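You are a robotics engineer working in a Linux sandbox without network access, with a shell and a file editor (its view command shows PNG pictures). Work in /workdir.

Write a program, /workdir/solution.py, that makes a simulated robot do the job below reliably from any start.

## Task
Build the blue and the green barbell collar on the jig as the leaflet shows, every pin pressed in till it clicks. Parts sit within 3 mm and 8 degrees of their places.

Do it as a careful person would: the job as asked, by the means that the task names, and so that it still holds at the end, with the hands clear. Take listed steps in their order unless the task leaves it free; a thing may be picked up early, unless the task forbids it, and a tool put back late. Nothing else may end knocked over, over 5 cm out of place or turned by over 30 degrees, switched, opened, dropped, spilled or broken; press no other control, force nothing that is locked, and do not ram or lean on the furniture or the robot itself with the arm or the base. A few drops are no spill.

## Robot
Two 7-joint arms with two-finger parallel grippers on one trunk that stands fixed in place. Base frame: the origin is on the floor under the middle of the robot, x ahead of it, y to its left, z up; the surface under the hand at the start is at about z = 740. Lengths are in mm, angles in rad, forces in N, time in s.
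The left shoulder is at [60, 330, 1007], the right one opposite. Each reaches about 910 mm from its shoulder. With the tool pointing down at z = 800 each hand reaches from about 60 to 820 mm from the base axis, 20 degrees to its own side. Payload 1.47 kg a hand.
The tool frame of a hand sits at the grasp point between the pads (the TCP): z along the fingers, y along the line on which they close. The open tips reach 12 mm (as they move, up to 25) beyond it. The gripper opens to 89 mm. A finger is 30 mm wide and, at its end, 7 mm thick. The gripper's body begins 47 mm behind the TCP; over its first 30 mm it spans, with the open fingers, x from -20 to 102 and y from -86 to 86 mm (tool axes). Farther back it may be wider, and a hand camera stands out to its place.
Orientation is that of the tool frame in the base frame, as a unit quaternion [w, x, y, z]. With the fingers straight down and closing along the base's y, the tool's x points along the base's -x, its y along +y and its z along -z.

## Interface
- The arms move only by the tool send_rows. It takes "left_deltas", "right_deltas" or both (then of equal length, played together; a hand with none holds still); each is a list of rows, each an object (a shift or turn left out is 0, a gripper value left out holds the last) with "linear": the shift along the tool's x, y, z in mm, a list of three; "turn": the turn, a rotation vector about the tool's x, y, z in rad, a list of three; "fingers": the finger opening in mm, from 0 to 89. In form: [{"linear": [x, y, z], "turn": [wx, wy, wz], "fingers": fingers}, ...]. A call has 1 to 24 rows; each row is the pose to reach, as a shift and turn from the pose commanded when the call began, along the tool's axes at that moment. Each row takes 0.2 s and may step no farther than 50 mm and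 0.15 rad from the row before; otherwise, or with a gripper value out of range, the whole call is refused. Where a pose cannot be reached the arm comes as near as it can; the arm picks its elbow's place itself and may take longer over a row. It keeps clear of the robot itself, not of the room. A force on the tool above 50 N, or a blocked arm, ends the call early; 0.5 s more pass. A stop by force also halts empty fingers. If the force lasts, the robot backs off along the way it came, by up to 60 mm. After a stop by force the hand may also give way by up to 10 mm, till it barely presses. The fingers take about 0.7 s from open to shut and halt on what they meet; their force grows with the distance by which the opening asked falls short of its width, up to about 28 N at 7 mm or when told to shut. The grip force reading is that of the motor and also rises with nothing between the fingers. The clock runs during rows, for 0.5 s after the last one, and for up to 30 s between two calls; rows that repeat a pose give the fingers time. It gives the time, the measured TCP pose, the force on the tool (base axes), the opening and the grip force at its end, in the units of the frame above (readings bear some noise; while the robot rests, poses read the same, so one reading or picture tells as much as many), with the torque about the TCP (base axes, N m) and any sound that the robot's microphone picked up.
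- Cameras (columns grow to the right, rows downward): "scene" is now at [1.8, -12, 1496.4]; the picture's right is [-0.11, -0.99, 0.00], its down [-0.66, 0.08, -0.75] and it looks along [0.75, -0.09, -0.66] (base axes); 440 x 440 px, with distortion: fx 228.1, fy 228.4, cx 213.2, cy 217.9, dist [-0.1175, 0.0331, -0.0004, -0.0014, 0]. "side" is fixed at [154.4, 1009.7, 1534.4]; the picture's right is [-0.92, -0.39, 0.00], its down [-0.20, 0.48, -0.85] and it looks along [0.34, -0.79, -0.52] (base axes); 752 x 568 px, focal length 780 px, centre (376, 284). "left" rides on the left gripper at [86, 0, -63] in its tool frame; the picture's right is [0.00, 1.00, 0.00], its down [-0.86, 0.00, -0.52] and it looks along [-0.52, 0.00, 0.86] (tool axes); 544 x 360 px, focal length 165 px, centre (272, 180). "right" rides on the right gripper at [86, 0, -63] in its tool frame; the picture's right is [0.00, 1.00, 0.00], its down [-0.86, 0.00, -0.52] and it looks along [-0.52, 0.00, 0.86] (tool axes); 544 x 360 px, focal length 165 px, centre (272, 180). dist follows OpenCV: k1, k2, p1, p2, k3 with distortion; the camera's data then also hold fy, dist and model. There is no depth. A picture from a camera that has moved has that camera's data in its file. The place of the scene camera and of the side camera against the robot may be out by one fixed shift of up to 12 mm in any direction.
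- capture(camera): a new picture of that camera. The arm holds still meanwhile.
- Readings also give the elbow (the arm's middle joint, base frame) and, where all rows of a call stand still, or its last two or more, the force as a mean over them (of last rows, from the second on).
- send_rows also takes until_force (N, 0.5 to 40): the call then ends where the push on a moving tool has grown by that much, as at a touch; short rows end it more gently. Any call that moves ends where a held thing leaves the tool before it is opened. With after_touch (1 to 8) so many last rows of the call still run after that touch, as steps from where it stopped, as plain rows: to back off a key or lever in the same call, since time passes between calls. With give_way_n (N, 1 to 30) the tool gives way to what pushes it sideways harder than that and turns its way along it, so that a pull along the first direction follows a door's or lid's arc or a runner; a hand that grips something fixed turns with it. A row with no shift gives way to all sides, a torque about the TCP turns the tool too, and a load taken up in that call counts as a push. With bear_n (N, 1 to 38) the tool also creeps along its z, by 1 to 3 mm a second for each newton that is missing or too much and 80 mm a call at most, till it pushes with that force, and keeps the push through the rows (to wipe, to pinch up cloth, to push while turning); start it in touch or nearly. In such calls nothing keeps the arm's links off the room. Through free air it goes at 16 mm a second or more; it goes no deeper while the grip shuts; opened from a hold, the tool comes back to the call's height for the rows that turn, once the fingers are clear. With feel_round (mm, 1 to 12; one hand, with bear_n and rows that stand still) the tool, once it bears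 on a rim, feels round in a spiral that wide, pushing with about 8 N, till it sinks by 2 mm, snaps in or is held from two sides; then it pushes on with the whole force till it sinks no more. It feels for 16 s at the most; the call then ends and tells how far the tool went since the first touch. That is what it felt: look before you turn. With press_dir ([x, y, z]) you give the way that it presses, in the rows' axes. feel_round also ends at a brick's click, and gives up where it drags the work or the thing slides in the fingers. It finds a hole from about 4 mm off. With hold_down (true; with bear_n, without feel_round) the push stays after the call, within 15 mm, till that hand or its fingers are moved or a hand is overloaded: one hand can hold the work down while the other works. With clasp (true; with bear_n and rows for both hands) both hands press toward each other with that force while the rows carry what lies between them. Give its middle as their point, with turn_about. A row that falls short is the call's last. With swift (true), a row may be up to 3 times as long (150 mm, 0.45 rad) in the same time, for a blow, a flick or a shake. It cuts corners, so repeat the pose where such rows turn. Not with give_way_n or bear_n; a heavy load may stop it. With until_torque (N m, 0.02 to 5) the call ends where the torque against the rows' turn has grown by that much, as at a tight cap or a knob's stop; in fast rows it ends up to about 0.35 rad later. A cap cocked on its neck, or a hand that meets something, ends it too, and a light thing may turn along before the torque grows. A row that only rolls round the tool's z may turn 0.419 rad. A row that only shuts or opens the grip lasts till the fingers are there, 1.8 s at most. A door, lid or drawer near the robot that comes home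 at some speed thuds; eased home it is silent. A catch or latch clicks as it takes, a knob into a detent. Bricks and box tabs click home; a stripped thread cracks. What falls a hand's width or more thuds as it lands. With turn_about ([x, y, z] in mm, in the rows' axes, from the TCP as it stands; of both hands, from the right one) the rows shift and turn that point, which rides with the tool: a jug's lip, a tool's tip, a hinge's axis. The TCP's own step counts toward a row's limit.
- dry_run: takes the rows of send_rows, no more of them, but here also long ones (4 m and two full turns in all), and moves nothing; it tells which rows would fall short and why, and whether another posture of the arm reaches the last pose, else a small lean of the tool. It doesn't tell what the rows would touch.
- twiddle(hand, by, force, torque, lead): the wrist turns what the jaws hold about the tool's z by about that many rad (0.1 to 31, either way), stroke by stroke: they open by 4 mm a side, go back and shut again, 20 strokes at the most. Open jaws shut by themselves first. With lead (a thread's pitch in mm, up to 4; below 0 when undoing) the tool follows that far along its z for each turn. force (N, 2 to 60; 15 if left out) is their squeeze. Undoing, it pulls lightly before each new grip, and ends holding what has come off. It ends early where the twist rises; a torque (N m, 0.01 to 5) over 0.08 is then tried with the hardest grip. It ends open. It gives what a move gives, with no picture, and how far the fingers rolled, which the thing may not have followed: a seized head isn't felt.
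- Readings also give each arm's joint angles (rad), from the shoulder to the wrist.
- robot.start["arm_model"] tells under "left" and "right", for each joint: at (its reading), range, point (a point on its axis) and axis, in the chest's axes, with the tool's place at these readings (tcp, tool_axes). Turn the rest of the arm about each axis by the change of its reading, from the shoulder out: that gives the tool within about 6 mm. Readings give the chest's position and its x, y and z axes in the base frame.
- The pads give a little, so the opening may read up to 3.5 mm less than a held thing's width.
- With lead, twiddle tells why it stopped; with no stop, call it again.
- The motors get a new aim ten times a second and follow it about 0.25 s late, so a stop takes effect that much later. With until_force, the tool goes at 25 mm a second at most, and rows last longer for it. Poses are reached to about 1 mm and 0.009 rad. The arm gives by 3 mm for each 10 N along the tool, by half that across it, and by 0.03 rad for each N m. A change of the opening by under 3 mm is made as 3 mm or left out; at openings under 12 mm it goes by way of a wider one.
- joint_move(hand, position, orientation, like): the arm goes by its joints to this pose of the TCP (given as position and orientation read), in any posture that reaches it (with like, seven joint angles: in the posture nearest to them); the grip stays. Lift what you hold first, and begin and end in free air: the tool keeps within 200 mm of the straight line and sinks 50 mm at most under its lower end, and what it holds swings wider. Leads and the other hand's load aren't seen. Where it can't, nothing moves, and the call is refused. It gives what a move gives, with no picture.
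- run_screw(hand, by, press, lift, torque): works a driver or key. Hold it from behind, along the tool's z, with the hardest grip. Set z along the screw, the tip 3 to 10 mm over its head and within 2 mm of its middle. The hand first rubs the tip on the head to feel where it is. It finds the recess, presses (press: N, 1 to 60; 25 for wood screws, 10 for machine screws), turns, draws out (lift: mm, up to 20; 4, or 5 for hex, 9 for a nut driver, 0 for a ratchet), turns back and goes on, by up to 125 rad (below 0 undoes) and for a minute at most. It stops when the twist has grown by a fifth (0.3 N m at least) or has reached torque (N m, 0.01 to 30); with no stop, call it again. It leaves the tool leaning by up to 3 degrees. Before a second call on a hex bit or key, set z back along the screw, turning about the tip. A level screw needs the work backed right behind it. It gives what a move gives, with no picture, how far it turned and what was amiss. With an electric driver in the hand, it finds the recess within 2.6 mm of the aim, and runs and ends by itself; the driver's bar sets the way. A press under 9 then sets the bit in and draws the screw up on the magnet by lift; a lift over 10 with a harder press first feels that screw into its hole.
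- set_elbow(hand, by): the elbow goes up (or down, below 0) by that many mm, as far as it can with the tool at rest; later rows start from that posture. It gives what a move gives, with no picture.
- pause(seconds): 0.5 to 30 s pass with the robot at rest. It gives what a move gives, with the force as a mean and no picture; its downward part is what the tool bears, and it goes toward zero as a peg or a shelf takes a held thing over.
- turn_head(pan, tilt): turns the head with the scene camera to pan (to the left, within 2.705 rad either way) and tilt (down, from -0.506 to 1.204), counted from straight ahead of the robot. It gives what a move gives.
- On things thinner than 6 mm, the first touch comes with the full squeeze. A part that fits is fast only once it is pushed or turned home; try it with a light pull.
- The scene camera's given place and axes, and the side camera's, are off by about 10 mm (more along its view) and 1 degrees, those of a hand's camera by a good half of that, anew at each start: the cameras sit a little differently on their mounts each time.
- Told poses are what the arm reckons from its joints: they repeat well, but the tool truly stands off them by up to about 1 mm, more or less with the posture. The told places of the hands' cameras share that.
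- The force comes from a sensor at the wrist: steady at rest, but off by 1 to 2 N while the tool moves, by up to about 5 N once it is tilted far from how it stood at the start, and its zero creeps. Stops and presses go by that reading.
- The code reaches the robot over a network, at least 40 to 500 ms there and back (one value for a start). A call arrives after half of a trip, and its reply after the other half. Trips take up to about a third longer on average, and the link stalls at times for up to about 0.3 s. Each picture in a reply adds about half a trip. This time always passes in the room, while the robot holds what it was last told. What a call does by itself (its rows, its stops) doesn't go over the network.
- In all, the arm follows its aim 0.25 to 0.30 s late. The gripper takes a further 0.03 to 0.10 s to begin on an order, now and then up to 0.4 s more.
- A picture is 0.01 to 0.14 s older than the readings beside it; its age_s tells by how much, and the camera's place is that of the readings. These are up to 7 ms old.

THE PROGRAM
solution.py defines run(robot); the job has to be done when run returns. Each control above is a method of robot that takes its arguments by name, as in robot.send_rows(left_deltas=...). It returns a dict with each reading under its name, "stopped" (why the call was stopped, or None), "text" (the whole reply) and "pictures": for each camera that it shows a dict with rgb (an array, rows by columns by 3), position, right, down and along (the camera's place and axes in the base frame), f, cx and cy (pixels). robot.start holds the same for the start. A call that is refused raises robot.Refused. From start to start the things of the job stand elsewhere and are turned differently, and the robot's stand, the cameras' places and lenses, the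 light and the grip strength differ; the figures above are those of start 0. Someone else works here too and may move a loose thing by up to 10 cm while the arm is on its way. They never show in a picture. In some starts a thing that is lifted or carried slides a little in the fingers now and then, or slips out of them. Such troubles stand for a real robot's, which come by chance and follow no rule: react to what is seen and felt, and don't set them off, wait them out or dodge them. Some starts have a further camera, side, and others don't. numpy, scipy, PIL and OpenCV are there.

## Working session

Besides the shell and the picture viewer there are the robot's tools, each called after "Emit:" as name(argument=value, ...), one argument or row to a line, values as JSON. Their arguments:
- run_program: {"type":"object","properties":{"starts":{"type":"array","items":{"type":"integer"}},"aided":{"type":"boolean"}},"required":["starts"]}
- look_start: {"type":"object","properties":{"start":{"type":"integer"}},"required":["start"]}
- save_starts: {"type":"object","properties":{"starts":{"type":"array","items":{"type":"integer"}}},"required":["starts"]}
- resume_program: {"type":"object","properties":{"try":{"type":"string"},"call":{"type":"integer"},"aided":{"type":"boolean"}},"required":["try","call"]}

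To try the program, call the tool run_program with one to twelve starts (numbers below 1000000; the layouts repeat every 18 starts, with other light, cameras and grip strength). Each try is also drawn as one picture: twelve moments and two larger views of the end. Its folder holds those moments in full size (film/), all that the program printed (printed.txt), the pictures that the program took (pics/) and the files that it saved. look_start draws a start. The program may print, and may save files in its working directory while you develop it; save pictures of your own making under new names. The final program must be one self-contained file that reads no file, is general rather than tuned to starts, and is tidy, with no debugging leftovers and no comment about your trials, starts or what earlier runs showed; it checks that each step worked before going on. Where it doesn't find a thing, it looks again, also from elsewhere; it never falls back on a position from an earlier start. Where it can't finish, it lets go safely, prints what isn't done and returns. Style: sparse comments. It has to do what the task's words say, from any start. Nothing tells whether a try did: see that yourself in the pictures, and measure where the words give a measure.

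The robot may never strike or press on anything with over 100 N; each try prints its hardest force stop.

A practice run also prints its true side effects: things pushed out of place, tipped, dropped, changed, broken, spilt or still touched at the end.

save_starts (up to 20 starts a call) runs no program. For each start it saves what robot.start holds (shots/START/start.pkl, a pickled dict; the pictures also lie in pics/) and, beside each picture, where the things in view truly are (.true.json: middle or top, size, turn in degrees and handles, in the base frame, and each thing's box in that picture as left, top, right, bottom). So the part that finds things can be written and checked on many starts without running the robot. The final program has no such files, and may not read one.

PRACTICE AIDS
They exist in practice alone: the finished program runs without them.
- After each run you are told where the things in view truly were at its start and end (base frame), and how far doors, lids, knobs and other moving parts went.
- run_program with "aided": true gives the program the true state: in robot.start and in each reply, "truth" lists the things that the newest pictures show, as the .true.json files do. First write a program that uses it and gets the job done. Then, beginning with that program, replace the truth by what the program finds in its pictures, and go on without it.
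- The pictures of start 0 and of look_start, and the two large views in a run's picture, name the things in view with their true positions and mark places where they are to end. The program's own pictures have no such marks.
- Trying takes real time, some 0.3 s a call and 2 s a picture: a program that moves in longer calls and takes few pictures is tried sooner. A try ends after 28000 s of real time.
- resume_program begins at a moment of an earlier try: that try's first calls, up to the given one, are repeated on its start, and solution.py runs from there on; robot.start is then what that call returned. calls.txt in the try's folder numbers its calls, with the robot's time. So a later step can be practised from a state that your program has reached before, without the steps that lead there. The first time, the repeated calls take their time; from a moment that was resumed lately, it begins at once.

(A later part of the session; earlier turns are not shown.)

```bash
cd /workdir && cat src/f_bench.py
```

```text
# ---------------------------------------------------------------- what is on the table

JAWS = tuple(SLOTS)
KINDS = {'blue': JAWS, 'green': JAWS, 'red': ('lever',)}
RESTS = {kind: SOLIDS[kind].rests() for kind in JAWS + ('lever', 'pad')}
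RESTS['pin'] = [shift(5.97 * Z) @ turn(rad(-84) * Y)]
ON_LEVEL, FREE = (20, 20, 1e-3, 1e-5, 1e-5, .5), (10, 10, 10, .3, .3, .3)


class Bench:
    """The table with the jig, the rack, the leaflet, the loose parts and the fitted ones."""
    SIDES, FRONT, BACK = 430, -275, 305
    LEAN = turn(rad(60) * X)

    def __init__(self, jig_pose):
        self.jig = Thing('jig', 'grey', jig_pose)
        self.rack = Thing('rack', 'wood', jig_pose @ shift((0, -188, -PLATE)))
        self.leaflet, self.floor, self.loose, self.fitted = None, None, [], []
        self.hints = defaultdict(list)  # for each colour, places where a part may lie

    @property
    def table(self):
        return self.jig.pose[2, 3] - PLATE

    @property
    def things(self):
        return [thing for thing in (self.jig, self.rack, self.leaflet) if thing] + self.loose + self.fitted

    def spot(self, x, y):
        """A point on the table, given in the jig's axes."""
        return moved(self.jig.pose, np.array([x, y, -PLATE]))

    def inset(self, points):
        """How far the points are from the table's edges."""
        x, y, _ = np.moveaxis(moved(inv(self.jig.pose), points), -1, 0)
        return np.minimum(self.SIDES - abs(x), np.minimum(y - self.FRONT, self.BACK - y))

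    def behind_jig(self, point):
        x, y, _ = moved(inv(self.jig.pose), point)
        return abs(x) < 170 and y > 50

    def ground(self):
        """Heights to keep above: the table, whatever stands beside it, and the wall behind."""
        key = self.leaflet is None, round(self.table, 1)
        if self.floor is None or self.floor[0] != key:
            x, y = (start + np.arange(count, dtype=np.float32) for start, count in zip(Relief.CORNER, Relief.SIZE))
            aside, away = (a * x[:, None] + b * y + c for a, b, _, c in inv(self.jig.pose)[:2])
            beside = abs(aside) > self.SIDES + 30
            slope = ((away - 62) * 1.75).clip(0, 280) * (beside | (abs(aside) < 300) & key[0])
            heights = np.maximum.reduce([slope, 70 * beside, 700 * (away > self.BACK + 15)])
            self.floor = key, np.float32(self.table + heights)
        return self.floor[1]

    def relief(self, *left_out):
        return Relief(self.ground(), [thing for thing in self.things if thing not in left_out])

    def find_leaflet(self, views):
        row = Thing('leaflet row', 'motley', None)
        stances = [self.jig.pose @ flat(0, 0, -PLATE, rad(degrees)) @ self.LEAN for degrees in range(-8, 9, 2)]
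        _, row.pose = max((match(views, EdgeCue(), row.solid, stances, self.spot(*place), 24, 3)[0]
                           for place in lattice(range(-120, 121, 40), (105, 145, 185))), key=lambda found: found[0])
        share, count = fit_pose(row, views, [self.jig], (6, 4, 3, 2), ON_LEVEL)
        LOG('leaflet', share, count, (inv(self.jig.pose) @ row.pose)[:3, 3], bearing((inv(self.jig.pose) @ row.pose)[:3, 0]))
        if share > .4:
            self.leaflet = Thing('leaflet', 'motley', row.pose)

    def patches(self, view, colour):
        """Places on the table where the view shows that colour and no known thing accounts for it, with their areas."""
        known = [thing for thing in self.things if thing.colour == colour or thing.kind == 'leaflet']
        mask = np.uint8(view.material(colour) > .5) & ~view.cover(known, 4) & ~view.gripper_mask()
        _, _, stats, centres = cv2.connectedComponentsWithStats(cv2.morphologyEx(mask, cv2.MORPH_OPEN, round_kernel(1)))
        for pixels, centre in zip(stats[1:, 4], centres[1:]):
            spot = view.ray_to(centre, self.table + 15)
            distance = norm(spot - view.camera[:3, 3])
            if self.inset(spot) > -12 and distance < 480 and pixels * (distance / view.focal) ** 2 > 200:
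                yield pixels, spot

    def best_views(self, views, spot, radius, count=3):
        """The views that show most of the surroundings of the spot, from nearest."""
        ring = spot + radius * RING
        worth = [view.sees(ring, view.cover([self.leaflet] if self.leaflet else [], 0)) ** 2 / norm(spot - view.camera[:3, 3]) for view in views]
        return [views[k] for k in np.argsort(worth)[::-1][:count] if worth[k] > .3 * max(worth)]

    def agreement(self, thing, views):
        """How well the thing's outline fits the patches of its colour."""
        others, inside, around = [other for other in self.things if other is not thing], [], []
        for view in views:
            like, free = view.material(thing.colour), ~view.taken(others)
            core, wider = view.cover([thing], 0) > 0, view.cover([thing], 4) > 0
            inside.append(like[core & free])
            around.append(like[wider & ~core & free])
        inside, around = np.concatenate(inside), np.concatenate(around)
        return inside.mean() - around.sum() / max(len(around), 30) if len(inside) > 30 else 0

    def best_fit(self, views, colour, poses, spot, leeway, count, spread):
        """Tries parts in these (kind, pose)s at any yaw near the spot, and fits the likeliest. Returns worth and part."""
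        cue, guesses, fits = OutlineCue(colour, views, self.things), [], []
        for kind, pose in poses:
            stances = [turn(rad(degrees) * Z) @ pose for degrees in range(0, 360, 12)]
            guesses += [(score, Thing(kind, colour, found)) for score, found in match(views, cue, SOLIDS[kind], stances, spot, leeway)[:2]]
        for _, thing in sorted(guesses, key=lambda guess: -guess[0])[:count]:
            share, _ = fit_pose(thing, views, self.things, (6, 5, 4, 3, 2, 2), spread)
            fits.append((share * self.agreement(thing, views) - 2 * thing.overlap(self.things), thing))
        return max(fits, key=lambda fit: fit[0])

    def identify(self, views, spot, colour):
        """The part of that colour that stands upright on the table at the spot, if one fits there."""
        poses = [(kind, shift(self.table * Z)) for kind in KINDS[colour]]
        worth, thing = self.best_fit(self.best_views(views, spot, 35), colour, poses, spot, 36, 4, ON_LEVEL)
        LOG('   worth', worth)
        return thing if worth > .4 else None

    def clumps(self, views, colour, centre, half, cell):
        """The middles of what the views agree to be of that colour and is not yet known, the largest first."""
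        steps, relief = np.arange(-half, half + 1, cell), self.relief()
        cells = np.r_[centre[:2], self.table] + lattice(steps, steps, np.arange(2, 76, cell))
        cells = cells[(cells[:, 2] > relief.fine[relief.cells(cells)]) & (self.inset(cells) > 0)]
        likes, known = [], [thing for thing in self.things if thing.colour in (colour, 'motley')]
        for view in views:
            pixels, like = view.project(cells), view.material(colour) * ~view.taken(known)
            beyond = np.c_[cast(view.camera[:3, 3], cells, self.table * Z, 1), cells[:, 2]]
            likes.append(view.shows(pixels) * (self.inset(beyond) > 0) * like[indices(pixels.clip(0, view.size - 1))])
        likely = np.sum(likes, 0) > 1.3
        cells, votes = cells[likely], np.zeros(likely.sum())
        for view, like in zip(views, likes):
            seen = view.in_sight(cells, self.things, 2)
            votes[seen] += (4 * like[likely][seen] - 3) / norm(cells[seen] - view.camera[:3, 3], axis=1) ** 2
        cells, middles = cells[votes > 0], []
        mass = cell ** 3 * np.exp((relief.fine[relief.cells(cells)] - cells[:, 2]) / 25)
        while mass.sum() > 600 and len(middles) < 3:
            density = cv2.GaussianBlur(scatter((cells - centre)[:, :2] / cell, mass, len(steps) // 2 + 2), (0, 0), 12 / cell)
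            peak = centre[:2] + cell * (np.array(np.unravel_index(density.argmax(), density.shape)) - len(density) // 2)
            near = mass * (norm(cells[:, :2] - peak, axis=1) < (28 if colour == 'black' else 55))
            if near.sum() < 600:
                break
            middles.append(near @ cells / near.sum())
            LOG('   clump', middles[-1], near.sum())
            mass = mass - near
        return middles

    def identify_fallen(self, views, middle, kind, colour):
        """The part that has about this middle in these close views, flat on any of its sides or leaning on something."""
        solid, relief = SOLIDS[kind], self.relief()
        level = np.median(relief.fine[relief.cells(middle + 5 * RING)])
        resting = [(kind, shift(level * Z) @ rest) for rest in RESTS[kind]]
        best = self.best_fit(views, colour, resting, middle, 24, 6, (20, 20, 1.5, 1e-5, 1e-5, .5))
        LOG('   resting', best[0], best[1].middle, best[1].pose[2, :3], SHOW(views[0], [best[1]], 'rest'))
        for count in (0, 90):
            if best[0] < .7 - .15 * bool(count):
                leaning = [(kind, shift(middle - 3 * Z) @ turn(swing(down, -Z)) @ shift(-solid.middle)) for down in directions(count)]
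                worth, thing = self.best_fit(views, colour, leaning or resting, middle, 20, 12, FREE)
                LOG('   leaning', worth, thing.middle, thing.pose[2, :3], SHOW(views[0], [thing], 'lean'))
                best = max(best, (worth - .06, thing), key=lambda fit: fit[0])
        return best

    def discover(self, views):
        """Adds the coloured parts that the views show and that are not yet known."""
        for colour in KINDS:
            tried = []
            while True:
                patches = [patch for view in views for patch in self.patches(view, colour)
                           if all(norm(patch[1] - spot) > 25 for spot in tried)]
                if not patches:
                    break
                tried.append(max(patches, key=lambda patch: patch[0])[1])
                thing = self.identify(views, tried[-1], colour)
                LOG('patch', colour, tried[-1], thing and (thing.kind, thing.pose[2, 2].round(1)))
                if thing:
                    self.loose.append(thing)

    def glints(self, views, raised=False):
        """Places where the views agree on something small and colourless that is not yet known, the clearest first.

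        They lie on the table, or else raised on the jig and the rack."""
        bases, cells, total, places = [self.jig, self.rack] * raised, square(self.spot(0, 0), 450, 2), 0, []
        relief = Relief(np.full(Relief.SIZE, self.table, np.float32), bases)
        cells[..., 2] = relief.fine[relief.cells(cells)] + 4
        for view in views:
            free = 1 - view.clutter(self.things, bases, 3)
            layers, known = view.resample(np.dstack([view.material('steel') * free, free]), cells)
            total = total + layers * (known * (200 / norm(cells - view.camera[:3, 3], axis=2)) ** 3)[..., None]
        within = cells[..., 2] > self.table + 8 if raised else self.inset(cells) > 4
        peaks = cv2.GaussianBlur(np.float32(total[..., 0] / (total[..., 1] + .08) * within), (0, 0), 3.5)
        while peaks.max() > .3:
            places.append((peaks.max(), cells[np.unravel_index(peaks.argmax(), peaks.shape)]))
            peaks[norm(cells - places[-1][1], axis=2) < 28] = 0
        return places

    def fit_pin(self, views, spot, lies, bases, spread):
        """Tries a pin near the spot at these heights and slopes, at any yaw. Returns worth and pin."""
        solid, relief, guesses = SOLIDS['pin'], self.relief(), [(0, None)]
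        stances = [flat(0, 0, level, rad(degrees)) @ turn(slope * Y) @ RESTS['pin'][0]
                   for level, slope in lies for degrees in range(0, 360, 8)]
        found = match(views, DetailCue(views, self.things, bases), solid, stances, spot, 34, 1)
        found = [guess for guess in found if not bases or abs(relief.above(moved(guess[1], solid.hull), 0)) < 3]
        reverse = [guess for guess in found if guess[1][:3, 2] @ found[0][1][:3, 2] < -.8]
        for score, pose in found[:2] + reverse[:1]:
            pin = Thing('pin', 'steel', pose)
            fit_pose(pin, views, self.things, (3, 2, 2), spread)
            share, count = support(pin, views, self.things)
            flaws = 2 * pin.overlap(self.things) + max(0, .8 - grain(pin, views)) * (.3 + .7 * bool(bases))
            guesses.append((3 * score + share * min(1, count / (80 * len(views))) - flaws, pin))
        worth, pin = max(guesses, key=lambda guess: guess[0])
        if pin: LOG('pin', spot, [round(guess[0], 2) for guess in guesses[1:]], pin.middle, SHOW(views[0], [pin], 'pin'), len(lies))
        return worth - .1 * bool(bases), pin

    def identify_pin(self, views, spot, thorough):
        """The likeliest pin near the spot in these close views, and its worth: on the table, on something or leaning."""
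        relief, bases = self.relief(), [self.jig, self.rack]
        heights = relief.fine[relief.cells(square(spot, 24, 3))].clip(max=self.table + 45)
        levels, areas = np.unique(heights.round(), return_counts=True)
        best = self.fit_pin(views, spot, [(self.table, 0)], [], (2, 2, 1e-3, 1e-5, 1e-5, .1))
        for lies, spread in (([(level, 0) for level in levels[(areas > 30) & (levels > self.table + 5)]], (2, 2, .5, .01, .01, .1)),
                             (lattice(np.arange(levels[0] + 2, levels[-1], 6), (-.6, -.3, .3, .6)), (2, 2, 2, .1, .1, .1))):
            if thorough and best[0] < 1 and len(lies):
                best = max(best, self.fit_pin(views, spot, lies, bases, spread), key=lambda fit: fit[0])
        return best

    def refresh(self, view):
        """Forgets the coloured parts that have left their places in the view, and adds those that have turned up."""
        for thing in [thing for thing in self.loose if thing.colour in KINDS]:
            hidden = view.cover([other for other in self.things[1:] if other is not thing and other.middle[2] > thing.middle[2] - 8], 0)
            if norm(thing.middle - view.camera[:3, 3]) < 300 and view.sees(moved(thing.pose, thing.solid.skin[::9]), hidden) > .6:
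                if self.agreement(thing, [view]) < .3:
                    LOG('gone', thing.kind, thing.middle, self.agreement(thing, [view]), SHOW(view, [thing], 'gone'))
                    self.loose.remove(thing)
        self.discover([view])

    def anchor(self, view, load):
        """Corrects the view's place by what it shows of the jig and of the parts on it."""
        def put(slip):
            view.slip = slip.copy()
        near = [thing for thing in self.fitted if thing.kind in JAWS and norm(thing.middle - view.camera[:3, 3]) < 220]
        return adjust(put, (1.5, 1.5, 1), [(view, thing) for thing in [self.jig] + near], self.things + load, (4, 3, 2, 2))
```

```bash
cd /workdir && cat src/g_plan.py
```

```text
# ---------------------------------------------------------------- grips and plans

Grip = namedtuple('Grip', 'tool width cost')
Plan = namedtuple('Plan', 'cost arm grip opening goal final')
Sweep = namedtuple('Sweep', 'cost arm tool way')
CROWDING = {-1: np.inf, 0: 7, 1: 3.5, 2: 1.7, 3: .7, 4.5: .2, 6: 0}


def pinches(corner, along, width, lean, cost):
    """The two grips that close across a level direction, leaning towards it, with the fingers' lowest corner there."""
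    way = np.sin(lean) * along - np.cos(lean) * Z
    place = corner + 16 * (np.cos(lean) * along + np.sin(lean) * Z) - fingertip(width) * way
    for closing in (np.cross(Z, along), np.cross(along, Z)):
        yield Grip(frame(np.c_[np.cross(closing, way), closing, way], place), width, cost)


def spread_below(depth, lean):
    """From where to where, seen from their lowest corner, leaning fingers touch a wall that they overlap by depth."""
    return 1 - depth * np.tan(lean), min(31 * np.cos(lean), depth / (np.tan(lean) + 1e-6))


def jaw_grips(kind):
    for aside, (low, lean), way in itertools.product(
            (0, 7, -7, 14, -14, 21, -21), ((23.5, 0), (23.5, 8), (23.5, 15), (23.5, 21), (14, 15), (14, 28), (14, 38)), (1, -1)):
        first, last = spread_below(TOP - low, rad(lean))
        inner = np.sqrt(BORE ** 2 - ((last - first) / 2) ** 2)
        out = np.r_[polar(1, SLOTS[kind] + aside), 0]
        along = way * np.cross(Z, out)
        if lean or way > 0:
            yield from pinches(out * (inner + RIM) / 2 - along * (first + last) / 2 + low * Z, along, RIM - inner, rad(lean),
                               lean / 12 + (aside / 10) ** 2 + (low < 20))


def lever_grips():
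    for lean, way in itertools.product((0, 8, 15, 22, 30, 38), (1, -1)):
        if lean == 0 and way < 0:
            continue
        low = 8.5 - lean / 7
        first, last = spread_below(HALF - low, rad(lean))
        out = np.r_[unit(HANDLE[3] - HANDLE[2]), 0]
        for beyond in (1, 3, 5):
            corner = np.r_[HANDLE[2], low] + out * (beyond - first if way > 0 else beyond + last)
            yield from pinches(corner, way * out, 9.1, rad(lean), lean / 10 + beyond / 4)
        for degrees in range(-45, 61, 15):
            out = np.r_[polar(1, degrees), 0]
            yield from pinches(np.r_[EYE, low] + out * (-4 - first if way > 0 else last - 4), way * out, 17, rad(lean), 3 + lean / 10)


def face_grips(points, height):
    """Grips on the upper and the lower face around these points, for a part that has fallen over."""
    for point, degrees, aside, closing in itertools.product(points, range(0, 360, 20), (0, 8, -8), (Z, -Z)):
        way = np.r_[polar(1, degrees), 0]
        along = np.cross(closing, way)
        place = np.r_[point, height / 2] + (6 - fingertip(height)) * way + aside * along
        yield Grip(frame(np.c_[along, closing, way], place), height, 1 + abs(aside) / 6)


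def pad_grips():
    """Grips on the faces of a standing pad, and on the edges of a lying one's plate or dovetail."""
    for lean, way in ((0, 1), (10, 1), (10, -1), (18, 1), (18, -1)):
        yield from pinches(np.array([-way * 15 * np.cos(rad(lean)), 1, 29 - lean / 5]), way * X, 8, rad(lean), lean / 8)
    for side, width in ((1, 12), (-1, 20)):
        lying = frame(np.array([X, -side * Z, side * Y]), (4 - side) * Z)
        for lean, z in ((0, 35), (0, 46), (24, 37), (30, 37), (50, 33), (56, 32)):
            for grip in pinches(np.array([0, -side * z, 3.8]), side * Y, width, rad(lean), 1 + (lean < 20)):
                yield grip._replace(tool=inv(lying) @ grip.tool)


def both_ends(grips, height):
    mirror = frame(np.diag([1, 1, -1]), height * Z)
    return [each for grip in grips for each in (grip, grip._replace(tool=mirror @ grip.tool @ np.diag([1, -1, 1, 1])))]


def pin_grips():
    """Grips on a lying pin. Those on its head that lean towards its tip can stand it upright."""
    lying, grips = RESTS['pin'][0], []
    head = moved(lying, HEAD / 2 * Z)
    for lean, way in [(lean, 1) for lean in (0, 10, 20, 24, 28, 32, 42, 47, 52)] + [(lean, -1) for lean in (0, 10, 20, 30, 40)]:
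        inset = (head[2] - .4) * np.tan(rad(45 - lean))
        for farther in (0, 11, -5) if lean == 0 else (0,):
            corner = np.array([head[0] - way * (inset + farther), 0, .4])
            grips += pinches(corner, way * X, 11.8, rad(lean), min(abs(lean - 24), abs(lean - 47) + 8, 16) / 8 + (farther < 0))
    for lean, way, x in ((0, 1, 4), (0, 1, 12), (0, 1, 19), (20, 1, 10), (35, 1, 16), (35, -1, 20)):
        grips += pinches(np.array([x, 0, .4]), way * X, 5.7, rad(lean), 2 + x / 12)
    return [grip._replace(tool=inv(lying) @ grip.tool) for grip in grips]


@functools.cache
def grips_on(kind):
    """The grips whose fingers meet nothing of the part before they are shut on it. Hiding it behind them costs."""
    solid = SOLIDS[kind]
    if kind in JAWS:
        grips = both_ends(jaw_grips(kind), TOP) + [*face_grips(polar(34, SLOTS[kind] + np.r_[-45:46:15]), TOP)]
    elif kind == 'lever':
        grips = both_ends(lever_grips(), HALF) + [*face_grips([EYE, (0, -49), POST - (0, 7), *HANDLE], HALF)]
    else:
        grips = both_ends(pad_grips(), PAD_HEIGHT) if kind == 'pad' else pin_grips()
    return [grip._replace(cost=grip.cost + max(0, -moved(inv(grip.tool), solid.middle)[0] - 15) / 12) for grip in grips
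            if moved(inv(grip.tool), solid.hull)[:, 2].min() > -28
            and not any(solid.holds(moved(grip.tool, finger_points(grip.width + more))).any() for more in (2.5, 8))]


def turns_needed(kind, down):
    """How often a part that rests with gravity in this direction of its frame has to be turned over."""
    upright = 1 if kind == 'pin' else abs(down[..., 2]) if kind == 'pad' else -down[..., 2]
    return 1 * (upright < .9) + (upright < -.9)


@functools.cache
def tumbles(kind):
    """For each direction of gravity in SPHERE, the one at which the part comes to rest."""
    return SOLIDS[kind].settle(SPHERE)


def centred(solid, pose):
    return shift(moved(pose, solid.middle) * (-1, -1, 0)) @ pose


def releases(kind, grip):
    """The best poses, with their costs, in which to let go of a part over the origin.

    One that the hand cannot stand upright is let go tilted, so that it tips over."""
    solid, options = SOLIDS[kind], []
    hand = moved(grip.tool, np.vstack([finger_points(grip.width + 14), (BODY + 7 * RING[:, None]).reshape(-1, 3)]))
    for pose in RESTS[kind]:
        if not turns_needed(kind, -pose[2, :3]) and (pose @ grip.tool)[2, 2] < -.45:
            options.append((0, pose))
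    for lean, degrees in [] if options else [(0, 0), *lattice(rad([20, 35, 45, 55, 60, 65]), range(0, 360, 30))]:
        down = grip.tool[:3, :3] @ np.r_[polar(np.sin(lean), degrees), np.cos(lean)]
        depth, ends = (solid.hull @ down).max(), tumbles(kind)[SPHERE @ down > np.cos(.2)]
        drop = max(0, (hand @ down).max() + .5 - depth)
        if drop < 7:
            fall = depth + drop - solid.middle @ down - ((solid.hull - solid.middle) @ ends.T).max(0).min()
            cost = 12 * turns_needed(kind, ends).max() + 5 * (1 - ends @ down).max() + fall / 5 + drop / 3 + 2 * lean
            options.append((cost, shift((depth + drop) * Z) @ turn(swing(down, -Z))))
    return [(cost, centred(solid, pose)) for cost, pose in sorted(options, key=lambda option: option[0])[:2]]


class Task:
    """One part to fit. It hovers over one of its alike goals and comes in from aside.

    A pin or a pad is let go 'proud' mm above its goal in the part of the 'base' task, and then pressed home."""

    def __init__(self, name, kind, colour, goals, hover, aside=0 * X, proud=0, base=None):
        self.name, self.kind, self.colour, self.goals = name, kind, colour, goals
        self.hover, self.aside, self.proud, self.base = hover, aside, proud, base
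        self.thing, self.done, self.steps = None, False, 0

    def true_to_base(self, goal):
        """The goal, shifted as far as its base stands off."""
        if self.base is None:
            return goal
        return frame(goal[:3, :3], moved(self.base.thing.pose @ inv(self.base.goals[0]), goal[:3, 3]))


def list_tasks(jig):
    """The leaflet's steps, each for the blue collar on the left boss and the green one on the right."""
    collars = {'blue': jig.pose @ shift(-70 * X), 'green': jig.pose @ shift(70 * X)}
    parts, pins, pads = {}, [], []
    for kind, level, hover, aside in (('hinge jaw', 0, 30, (0, 0)), ('catch jaw', 0, 47, (-1, -1.7)),
                                      ('lever jaw', 0, 47, (1, -1.7)), ('lever', 19.3, 28, (0, -1.5))):
        for colour, pose in collars.items():
            parts[colour, kind] = Task(f'{kind} of the {colour} collar', kind, 'red' if kind == 'lever' else colour,
                                       [pose @ shift(level * Z)], hover, pose[:3, :2] @ aside)
    for colour, pose in collars.items():
        for kind, hole, level in (('lever', EYE, 38.8), ('catch jaw', KNUCKLES[0], TOP), ('lever jaw', KNUCKLES[1], TOP)):
            goals = [pose @ flat(*hole, level, rad(degrees)) for degrees in range(0, 360, 10)]
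            pins.append(Task(f'pin of the {colour} {kind}', 'pin', 'steel', goals, 39, proud=14, base=parts[colour, kind]))
        for kind, degrees in SLOTS.items():
            goal = pose @ turn(rad(degrees - 90) * Z) @ shift(28.8 * Y)
            goals = [goal, goal @ shift(PAD_HEIGHT * Z) @ DOWN]
            pads.append(Task(f'pad of the {colour} {kind}', 'pad', 'black', goals, 46, -.7 * goal[:3, 1], 20, parts[colour, kind]))
    return list(parts.values()) + pins + pads


def effort(arm, tool, lift=45):
    """How hard it is for the arm to reach the pose from above."""
    if tool[2, 2] > -.4:
        return np.inf
    return max(arm.strain(tool), arm.strain(shift(lift * Z) @ tool)) + max(0, -arm.sign * tool[1, 3] - 180) / 50


def shunned(arm, tool, failures):
    """A cost for coming near the poses in which that arm has failed."""
    return sum(8 * np.exp(-(norm((tool - pose)[:3] * (30, 30, 30, 1)) / 18) ** 2) for who, pose in failures if who is arm)


class Planner:
    """Chooses the arm and the grip that take a thing to its goal, if need be by way of a free place on the table."""

    def __init__(self, bench, arms, task, thing, failures):
        self.bench, self.arms, self.task, self.thing, self.failures = bench, arms, task, thing, failures
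        pins = [other for other in bench.loose if other.kind == 'pin' and other is not thing]
        self.around, self.without = bench.relief(), bench.relief(thing)
        self.firm, self.bare = bench.relief(*pins), bench.relief(thing, *pins)
        self.choices = [(arm, grip, self.fittings(arm, grip)) for grip in grips_on(thing.kind) for arm in arms]
        self.picks = [(*self.pick_cost(arm, grip), arm, grip, fittings) for arm, grip, fittings in self.choices]
        self.releases = {}

    def put_cost(self, arm, grip, pose):
        tool = pose @ grip.tool
        cost = effort(arm, tool)
        return cost if cost == np.inf else cost + CROWDING[self.without.room(tool, grip.width + 6)] / 2

    def pick_cost(self, arm, grip):
        """The cost of taking the thing so, and the opening for it. Pins nearby may be nudged."""
        tool = self.thing.pose @ grip.tool
        cost = effort(arm, tool) + grip.cost + 5 * abs(tool[2, 1])
        if cost == np.inf:
            return cost, 0
        return min((cost + abs(grip.width + 16 - opening) / 8
                    + min(CROWDING[self.around.room(tool, opening)], CROWDING[self.firm.room(tool, opening)] + 4), opening)
                   for opening in grip.width + np.array([16, 12, 8] + [26, 38] * int(abs(tool[2, 1]) > .15)))

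    def fittings(self, arm, grip, spare=0):
        """The goals that the grip can take the thing to, but for the spare height, with their costs."""
        costs = [self.put_cost(arm, grip, shift((self.task.proud + spare) * Z) @ goal) for goal in self.task.goals]
        return [(cost, goal, True) for cost, goal in zip(costs, self.task.goals) if cost < np.inf]

    def free_places(self):
        """Frames on the table with room all round, from which the upright thing can go on to its goal, with their costs."""
        bench, solid, spots, chosen, places = self.bench, self.thing.solid, [], [], []
        room = cv2.distanceTransform(np.uint8(self.without.fine < bench.table + 1), cv2.DIST_L2, 5)
        for x, y in lattice(range(-340, 341, 20), range(-200, 101, 20)):
            spot = bench.spot(x, y)
            free = min(room[self.without.cells(spot)], bench.inset(spot) - 5, *[norm(spot - hint) - 25 for hint in bench.hints['steel']])
            if free > solid.radius + 12:
                cost = max(0, solid.radius + 50 - free) / 10 + norm(spot - self.thing.middle) / 200 + abs(spot[0] - 520) / 150
                spots.append((cost, x > 0, spot))
        onward = sorted(((grip.cost + min(cost for cost, _, _ in fittings), arm, grip) for arm, grip, fittings in self.choices
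                         if fittings), key=lambda option: option[0])[:16]
        upright = centred(solid, RESTS[self.thing.kind][0])
        for cost, side, spot in sorted(spots, key=lambda option: option[0]):
            if all(norm(spot - other) > 70 for _, other in chosen) and sum(side == other for other, _ in chosen) < 3:
                chosen.append((side, spot))
                for degrees in range(0, 360, 30):
                    place = flat(*spot, rad(degrees))
                    more = min([extra + self.put_cost(arm, grip, place @ upright) for extra, arm, grip in onward] + [12])
                    places.append((4 + cost + more, place))
        return places

    def releases_of(self, grip):
        key = grip.tool.tobytes()
        if key not in self.releases:
            self.releases[key] = releases(self.thing.kind, grip)
        return self.releases[key]

    def stagings(self, arm, grip, spare=0):
        return [(cost + more + self.put_cost(arm, grip, shift(spare * Z) @ place @ pose), place @ pose, False)
                for cost, place in self.free_places for more, pose in self.releases_of(grip)]

    def plans(self, cost, opening, arm, grip, deliveries):
        return [Plan(cost + more + shunned(arm, pose @ grip.tool, self.failures), arm, grip, opening, pose, final)
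                for more, pose, final in deliveries if cost + more < np.inf]

    def plan(self, misses):
        """The best way to take the thing from where it lies, after so many misses at its goal."""
        picks = [(cost + shunned(arm, self.thing.pose @ grip.tool, self.failures), opening, arm, grip, fittings)
                 for cost, opening, arm, grip, fittings in self.picks if cost < np.inf]
        plans = [plan for cost, *way in picks for plan in self.plans(cost + 2.5 * misses, *way)]
        if all(plan.cost > 7 for plan in plans):
            picks.sort(key=lambda pick: pick[0] + min([cost for cost, _ in self.releases_of(pick[3])] + [np.inf]))
            plans += [plan for *way, _ in picks[:8] for plan in self.plans(*way, self.stagings(*way[2:]))]
        return min(plans, key=lambda plan: plan.cost, default=None)

    def deliver(self, arm, misses):
        """The best place for the thing as it now sits in the fingers, after so many misses at its goal."""
        grip = Grip(inv(arm.held), arm.width, 0)
        plans = self.plans(2.5 * misses, 0, arm, grip, self.fittings(arm, grip, 3))
        if all(plan.cost > 5 for plan in plans):
            plans += self.plans(0, 0, arm, grip, self.stagings(arm, grip, 10))
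        return min(plans, key=lambda plan: plan.cost, default=None)

    def remoteness(self):
        """For each cell of the relief, how far it is from a place where the thing could be gripped with ease.

        It counts as farther next to a wall, where the fingers cannot get behind the thing."""
        bench, cells = self.bench, lattice(*map(range, Relief.CORNER, Relief.CORNER + Relief.SIZE, (5, 5)), [0])
        room = cv2.distanceTransform(np.uint8(self.bare.fine < bench.table + 1), cv2.DIST_L2, 5)
        reach = np.min([abs(norm((cells - arm.shoulder)[:, :2], axis=1) - 470) for arm in self.arms], 0)
        easy = ((reach < 160) & (bench.inset(cells) > 60)).reshape(Relief.SIZE // 5).repeat(5, 0).repeat(5, 1)
        far = cv2.distanceTransform(np.uint8(~easy | (room < self.thing.solid.radius + 22)), cv2.DIST_L2, 5)
        return far + 3 * (24 - room).clip(0)

    def pushes(self):
        """Straight ways for the shut fingertips that take the thing nearer to such a place: cost, start and shift."""
        thing, cells, body = self.thing, self.bare.cells, moved(self.thing.pose, self.thing.solid.hull)
        centre = moved(thing.pose, HEAD / 2 * Z) if thing.kind == 'pin' else thing.middle
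        centre[2] = max(self.bench.table, body[:, 2].min())
        room = cv2.distanceTransform(np.uint8(self.bare.fine < centre[2] + 2), cv2.DIST_L2, 5)
        lengths, tips, pushes = np.arange(0, 340, 4), lattice(np.linspace(-15, 15, 9), (-7, 0, 7), [0]), []
        for degrees, edgewise, aside in lattice(range(0, 360, 15), (0, 1), range(-14, 15, 2)):
            axes = (self.bench.jig.pose @ turn(rad(degrees) * Z))[:3, :3]
            way, half, lead = axes[:, 1], 15 - 8 * edgewise, 16 + 8 * edgewise
            rear = body[(body @ way).argmin()] - centre
            start = frame(axes, centre + aside * axes[:, 0] + way * (rear @ way - lead)) @ turn(edgewise * np.pi / 2 * Z)
            margin = np.minimum.accumulate(room[cells(moved(start, tips) + way * lengths[:, None, None])].min(1))
            trail = centre + way * (lengths[:, None] - 9).clip(0)
            remote, inset = self.remoteness[cells(trail)], self.bench.inset(trail)
            astray = np.maximum(abs(np.array([0, rear @ axes[:, 0]]) - aside) - half + 6, 0)
            costs = (lengths * (1 + astray.sum() / 6 + edgewise) / 130 + 6 / (margin + .1) + remote / 20 + 3 * (remote > 0)
                     + (90 - inset).clip(0) / 30 + abs(aside) / 14 + 2 * edgewise + 8 * (remote > max(0, remote[0] - 12)))
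            costs[(margin < 2.5) | (np.minimum.accumulate(room[cells(trail)]) < 2) | (lengths < 36) | (abs(aside) >= half)
                  | (inset < min(50, inset[0] - 3))] = np.inf
            for limit in {costs.argmin() + 1, costs.argmin() // 2 + 1}:
                pushes.append((costs[:limit].min(), start, way * lengths[costs[:limit].argmin()]))
        return [push for push in sorted(pushes, key=lambda push: push[0])[:80] if push[0] < np.inf]

    def sweep(self):
        """The best push for a thing that lies in a tight or a far place."""
        sweeps, leans = [], np.vstack([0 * X, rad(12) * RING[1:], rad(24) * RING[1:]])
        for (cost, start, way), lean, yaw in itertools.product(self.pushes, leans, (0, np.pi)):
            tip = about(start[:3, 3], np.r_[0 * X, lean]) @ start @ turn(yaw * Z) @ DOWN
            lift = 1 + 15 * abs(tip[2, 0]) + 7 * abs(tip[2, 1])
            tool = shift(lift * Z) @ tip @ shift(-fingertip(0) * Z)
            for arm in self.arms if lift < 7 else ():
                strain = max(effort(arm, tool), effort(arm, shift(way) @ tool))
                sweeps.append(Sweep(7 + cost + lift / 2 + strain + shunned(arm, tool, self.failures), arm, tool, way))
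        best = Sweep(np.inf, None, None, None)
        for sweep in sorted(sweeps, key=lambda sweep: sweep.cost):
            if sweep.cost >= best.cost:
                break
            room = self.firm.room(sweep.tool, 0)
            for share in np.linspace(1, 0, int(norm(sweep.way) / 25) + 1, endpoint=False):
                room = room if room < 0 else min(room, self.bare.room(shift(share * sweep.way) @ sweep.tool, 0))
            best = min(best, sweep._replace(cost=sweep.cost + CROWDING[room] / 2), key=lambda sweep: sweep.cost)
        return best if best.arm else None
```

```bash
cd /workdir && cat src/h_scout.py
```

```text
# ---------------------------------------------------------------- the job

# Where a camera looks (to its own side and ahead of the jig's middle), from how far, and its yaw and pitch in degrees.
JIG_VIEWS = ((60, -70, 250, 40, 0), (70, -40, 200, 110, 20), (0, -110, 220, 180, -10), (40, -130, 200, 250, 20),
             (20, -60, 210, 320, 0), (70, -10, 170, 260, 10), (60, -100, 200, 100, -15))
TABLE_VIEWS = ((80, 60, 230, 35, 5), (290, 110, 230, 35, 0), (310, -40, 210, 60, 15), (290, -190, 210, 60, 15),
               (80, -220, 210, 60, 15))


def count_near(place, places, within=15):
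    return sum(bool(norm((place - other)[:2]) < within) for other in places)


class Scout:
    """Moves the hands over the table and finds out what lies where."""

    def __init__(self, robot):
        self.link = Link(robot)
        self.arms = [Arm(self.link, side) for side in ('left', 'right')]
        self.bench, self.last, self.looks, self.tries, self.drops = None, None, [], [], []

    @staticmethod
    def outline(arm, gaps):
        """Points on the hand with these openings, and on the thing that it holds, which may slide a little."""
        points = [BODY] + [finger_points(gap)[::3] for gap in gaps]
        for tilt in (-.14, .14) if arm.load else ():
            slid = about(18 * Z, np.r_[3 * Z, tilt * Y]) @ arm.held
            points.append(moved(slid, arm.load.solid.points[::4]))
        return np.vstack(points)

    def way_through(self, arm, poses, gaps):
        """Stances that take the hand over the table through the poses."""
        chain, relief, points = arm.stances(poses), self.bench.relief(), self.outline(arm, gaps)
        return chain[:1] + [stance for leg in zip(chain, chain[1:])
                            for stance in relief.route(arm, leg, points, self.bench.table + 36)[1:]]

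    @staticmethod
    def follow(arm, way, fingers, rest):
        for leg, (start, end) in enumerate(zip(way, way[1:]), 2):
            if leg == len(way) or norm((end - start) * (1, 1, 1, 50, 50, 50)) > 1:
                arm.run([start, end], fingers if leg > 2 else None, rest * (leg == len(way)), 35 if arm.load else 45)

    def park(self, arm):
        """Takes the hand out of the way and gives the arm its usual posture."""
        if not arm.waits:
            with contextlib.suppress(Setback):
                self.follow(arm, self.way_through(arm, [arm.waiting], [arm.gap]), None, 0)
            if arm.pose[2, 3] > self.bench.table + 110:
                arm.unfold()

    def can_reach(self, arm, poses, gaps, sink=0):
        """Whether the arm can go through the poses and then that far down, if need be from its usual posture."""
        self.park(self.arms[arm is self.arms[0]])
        for _ in range(2):
            way = self.way_through(arm, poses, gaps)
            if arm.reaches(way + [way[-1] - np.r_[sink * Z, 0 * Z]]):
                return True
            if arm.waits:
                break
            self.park(arm)
        return False

    def travel(self, arm, pose, fingers=None, rest=0, sink=0):
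        """Takes the hand to the pose; where that lies among things, it feels its way down."""
        gaps = [arm.gap] + [fingers] * (fingers is not None)
        if not self.can_reach(arm, [pose], gaps, sink):
            raise OutOfReach(f'the {arm.side} arm does not reach there')
        depth = max(0, 3 - self.bench.relief().above(moved(pose, self.outline(arm, gaps[-1:]))))
        self.follow(arm, self.way_through(arm, [shift(depth * Z) @ pose], gaps), fingers, rest)
        if depth and arm.run(arm.stances([pose]), rest=rest, stride=5, until_force=5):
            raise Setback('the hand met something')

    def look_at(self, arm, target, distance, yaw, pitch):
        """A view of the target from about that side (0 degrees: from the shoulder), if the arm can take one."""
        relief, options = self.bench.relief(), []
        for farther, tilt, swerve in lattice((0, 15, 35, 60), (0, 8, -8, 16, -16, 28, -28), (0, 25, -25, 60, -60)):
            pose = gaze(target, distance + farther, rad(bearing(target - arm.shoulder) + arm.sign * (yaw + swerve)), rad(pitch + tilt))
            options.append((farther / 25 + abs(tilt) / 8 + abs(swerve) / 25 + arm.strain(pose), pose))
        poses = (pose for cost, pose in sorted(options, key=lambda option: option[0])
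                 if cost < np.inf and relief.above(moved(pose, np.vstack([BODY, finger_points(89)]))) > 16)
        for pose in itertools.islice(poses, 0, 30, 6):
            with contextlib.suppress(Setback):
                self.travel(arm, pose, 89, rest=2)
                return [arm.look()]
        return []

    def tour(self, arm, stops):
        return [view for x, y, *sight in stops for view in self.look_at(arm, self.bench.spot(-arm.sign * x, y), *sight)]

    def find_jig(self):
        """Finds the jig in the first pictures, or else in others from high above the table. Returns the first views."""
        views = [View(arm, self.link.readings['pictures'][arm.side], arm.gap) for arm in self.arms]
        for arm in self.arms[::-1]:
            arm.unfold()
        stances = [flat(0, 0, 740 + PLATE, rad(degrees - 90)) for degrees in range(-21, 22, 3)]
        for arm, yaw in [*itertools.product(self.arms, (60, 150)), (None, None)]:
            found = [match([view], EdgeCue(), SOLIDS['jig'], stances, np.array([600, -50]), 250, 4)[0] for view in views]
            score, pose = max(found, key=lambda guess: guess[0])
            LOG('jig', score)
            if score > .33:
                self.bench = Bench(pose)
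                return views[:2]
            if arm:
                arm.move(flat(440, arm.sign * 90, 1040, rad(arm.sign * yaw)) @ DOWN, rest=2)
                views.append(arm.look())
                arm.move(arm.waiting)
        raise Deadlock('the jig is nowhere to be seen')

    def calibrate(self, arm):
        for swerve in (0, 25, -25):
            jig, rack = self.bench.jig.pose, self.bench.rack.pose
            views = self.tour(arm, [(x, y, distance, yaw + swerve, pitch) for x, y, distance, yaw, pitch in JIG_VIEWS])
            with contextlib.suppress(Setback):
                if len(views) > 3:
                    self.find_mount(arm, views)
                    return views
            arm.mount, self.bench.jig.pose, self.bench.rack.pose = CAMERA, jig, rack
        raise Deadlock(f'the {arm.side} camera could not be calibrated')

    def find_mount(self, arm, views):
        """Finds how the camera sits on the hand, from views of the jig and a touch of its boss."""
        bench = self.bench
        jig, rack, trials = bench.jig, bench.rack, []
        for height in range(-20, 21, 5):
            arm.mount = shift(height * Z) @ CAMERA
            found = [match([view], EdgeCue(), jig.solid, [jig.pose], jig.middle, 45, 3)[0] for view in views]
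            trials.append((sum(score for score, _ in found), height, found))
        _, height, found = max(trials)
        system = np.vstack([np.c_[np.eye(2), -view.tool[:2, :2]] for view in views])
        x, y, *sideways = np.linalg.lstsq(system, np.concatenate([pose[:2, 3] for _, pose in found]))[0]
        arm.mount, step = shift((*sideways, height)) @ CAMERA, shift((x - jig.pose[0, 3], y - jig.pose[1, 3], 0))
        jig.pose, rack.pose = step @ jig.pose, step @ rack.pose
        self.fit_mount(arm, views, 5, (8, 8, 6, 4, 3, 2))
        boss = moved(jig.pose, np.array([-arm.sign * 70, 0, BOSS_TOP + fingertip(0) + 8]))
        pose = flat(*boss, rad(bearing(boss - arm.shoulder) + 180)) @ DOWN
        self.travel(arm, pose, 0)
        arm.settle(pose, .6)
        left = arm.feel(-16 * Z, 4, 2)
        LOG('touch', arm.side, left, jig.pose[:3, 3], arm.pose[:3, 3])
        error = arm.pose[2, 3] - fingertip(0) - BOSS_TOP - jig.pose[2, 3]
        arm.move(shift(20 * Z) @ arm.pose)
        jig.pose, rack.pose = shift(error * Z) @ jig.pose, shift(error * Z) @ rack.pose
        self.fit_mount(arm, views, 1e-3, (4, 3, 2, 2))

    def fit_mount(self, arm, views, height_spread, reaches):
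        jig, rack = self.bench.jig, self.bench.rack
        mount, jig_pose, rack_pose = arm.mount, jig.pose, rack.pose

        def put(numbers):
            arm.mount = mount @ about(0 * X, numbers[:6])
            jig.pose = jig_pose @ flat(*numbers[6:10])
            rack.pose = rack_pose @ flat(*numbers[10:12], numbers[8], numbers[12])
        spread = [8, 8, 8, .02, .02, .02, 10, 10, height_spread, .05, 10, 10, .05]
        share, _ = adjust(put, spread, list(itertools.product(views, (jig, rack))), [jig, rack], reaches)
        LOG('mount', arm.side, share, arm.mount[:3, 3] - CAMERA[:3, 3], jig.pose[:3, 3])
        if share < .5:
            raise Setback('the views do not fit the jig')

    def prepare(self):
        """Finds the jig, calibrates both cameras on it and surveys the table."""
        views = self.find_jig()
        bench, places = self.bench, []
        for arm in self.arms:
            views += self.calibrate(arm) + self.tour(arm, TABLE_VIEWS)
            places.append(bench.jig.pose[:3, 3])
        self.arms[0].offset = places[1] - places[0]
        bench.find_leaflet(views[:2] + [bench.best_views(views[2:], bench.spot(x, 130), 60, 1)[0] for x in (-110, 110)])
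        bench.loose += [Thing('pad', 'black', bench.rack.pose @ shift(((k - 2.5) * PITCH, -.6, 0))) for k in range(6)]
        bench.discover(views)
        views += [view for arm in self.arms[::-1] for view in self.tour(arm, [(75, 75, 150, 180, 0)])]
        bench.hints['steel'] = [spot for clearness, spot in bench.glints(views)[:10] if clearness > .45]

    # ------------------------------------------------------------ finding a part

    def nearest_arm(self, point):
        return min(self.arms, key=lambda arm: norm(point - arm.shoulder) + 60 * arm.waits)

    def close_up(self, spot, task, doubt):
        """Looks closely at a place where one of the task's parts may lie, and notes what is there.

        What is unclear or lies aside gets a look of its own. The greater the doubt, the less clear a part need be."""
        bench, arm, hints = self.bench, self.nearest_arm(spot), self.bench.hints[task.colour]
        hints[:] = [hint for hint in hints if norm((hint - spot)[:2]) >= 30]
        swerve = 115 * count_near(spot, self.looks)
        self.looks.append(spot)
        if task.kind == 'pin':
            views = [view for yaw in (60, 170) for view in self.look_at(arm, spot, 100, yaw + swerve, 0)]
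            bench.loose = [thing for thing in bench.loose if thing.kind != 'pin' or norm(thing.middle - spot) > 40]
            for count in range(3 * bool(views)):
                worth, pin = bench.identify_pin(views, spot, count == 0 and (doubt > .06 or count_near(spot, self.drops, 250)))
                if worth < .93 - doubt:
                    if worth > .72 and count == 0 and count_near(pin.middle, self.looks) < 2:
                        hints.append(pin.middle)
                    break
                bench.loose.append(pin)
                if norm((pin.middle - spot)[:2]) > 18:
                    hints.insert(0, pin.middle)
            return
        views = [view for yaw in (50, 170, 290) for view in self.look_at(arm, spot, 120, yaw + swerve / 2, -12)]
        for middle in bench.clumps(views, task.colour, spot, 120, 3):
            worth, thing = bench.identify_fallen(views, middle, task.kind, task.colour) if norm((middle - spot)[:2]) < 30 else (.3, None)
            if thing and worth > .45 - doubt:
                bench.loose.append(thing)
                hints.clear()
                return
            if worth > .25 and count_near(middle, self.looks) < 1 + bool(thing):
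                hints.append(middle)

    def search(self, task, round_):
        """Looks for the task's part: first near where one was last, then all over the table, then from other sides."""
        bench, nearby, self.looks = self.bench, round_ == 0 and self.last is not None, []
        if nearby:
            arm = self.nearest_arm(self.last)
            views = [view for yaw in (50, 180, 300) for view in self.look_at(arm, np.r_[self.last[:2], bench.table], 230, yaw, 0)]
        else:
            stops = [(x, y, distance, yaw + 120 * (round_ > 1), pitch) for x, y, distance, yaw, pitch in TABLE_VIEWS + JIG_VIEWS[1:4]]
            views = [view for arm in sorted(self.arms, key=lambda arm: arm.waits) for view in self.tour(arm, stops)]
        if task.kind != 'pin':
            if round_ > 1:
                bench.loose = [thing for thing in bench.loose if thing.colour != task.colour]
            bench.hints[task.colour] = bench.clumps(views, task.colour, self.last if nearby else bench.spot(0, 0), 440 - 160 * nearby, 5)
            return
        raised = [glint for glint in bench.glints(views, True) if round_ > 1 or count_near(glint[1], self.drops, 250)]
        glints = bench.glints(views)[:8] + raised[:5]
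        LOG('glints', [(round(float(c), 2), spot.round()) for c, spot in glints])
        known = bench.hints['steel'] * nearby
        bench.hints['steel'] = [spot for clearness, spot in sorted(glints, key=lambda glint: -glint[0])
                                if clearness > .55 - .1 * round_ and not count_near(spot, known, 25)] + known

    def nearest_part(self, task, wanted, doubt=0):
        """The nearest of the task's parts in a wanted place, if the hints lead to one."""
        for _ in range(20):
            things = [thing for thing in self.bench.loose if (thing.kind, thing.colour) == (task.kind, task.colour) and wanted(thing.middle)]
            thing = min(things, key=lambda thing: norm(thing.middle - task.goals[0][:3, 3]), default=None)
            hints = [hint for hint in self.bench.hints[task.colour] if wanted(hint)]
            if thing and task.kind == 'pin':
                hints = [hint for hint in hints if norm(hint - thing.middle) < 1]
            if not hints:
                break
            self.close_up(hints[0], task, doubt)
        return thing

    def find(self, task):
        """One of the task's parts. Where it has been tried for in vain, it is tried again only after a search."""
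        for round_ in range(4):
            if round_:
                self.search(task, round_ - 1)
            if thing := self.nearest_part(task, lambda place: count_near(place, self.tries, 8) < 3 + 3 * round_, .04 * round_):
                return thing
        raise Deadlock('no part for it is in sight and in reach')
```

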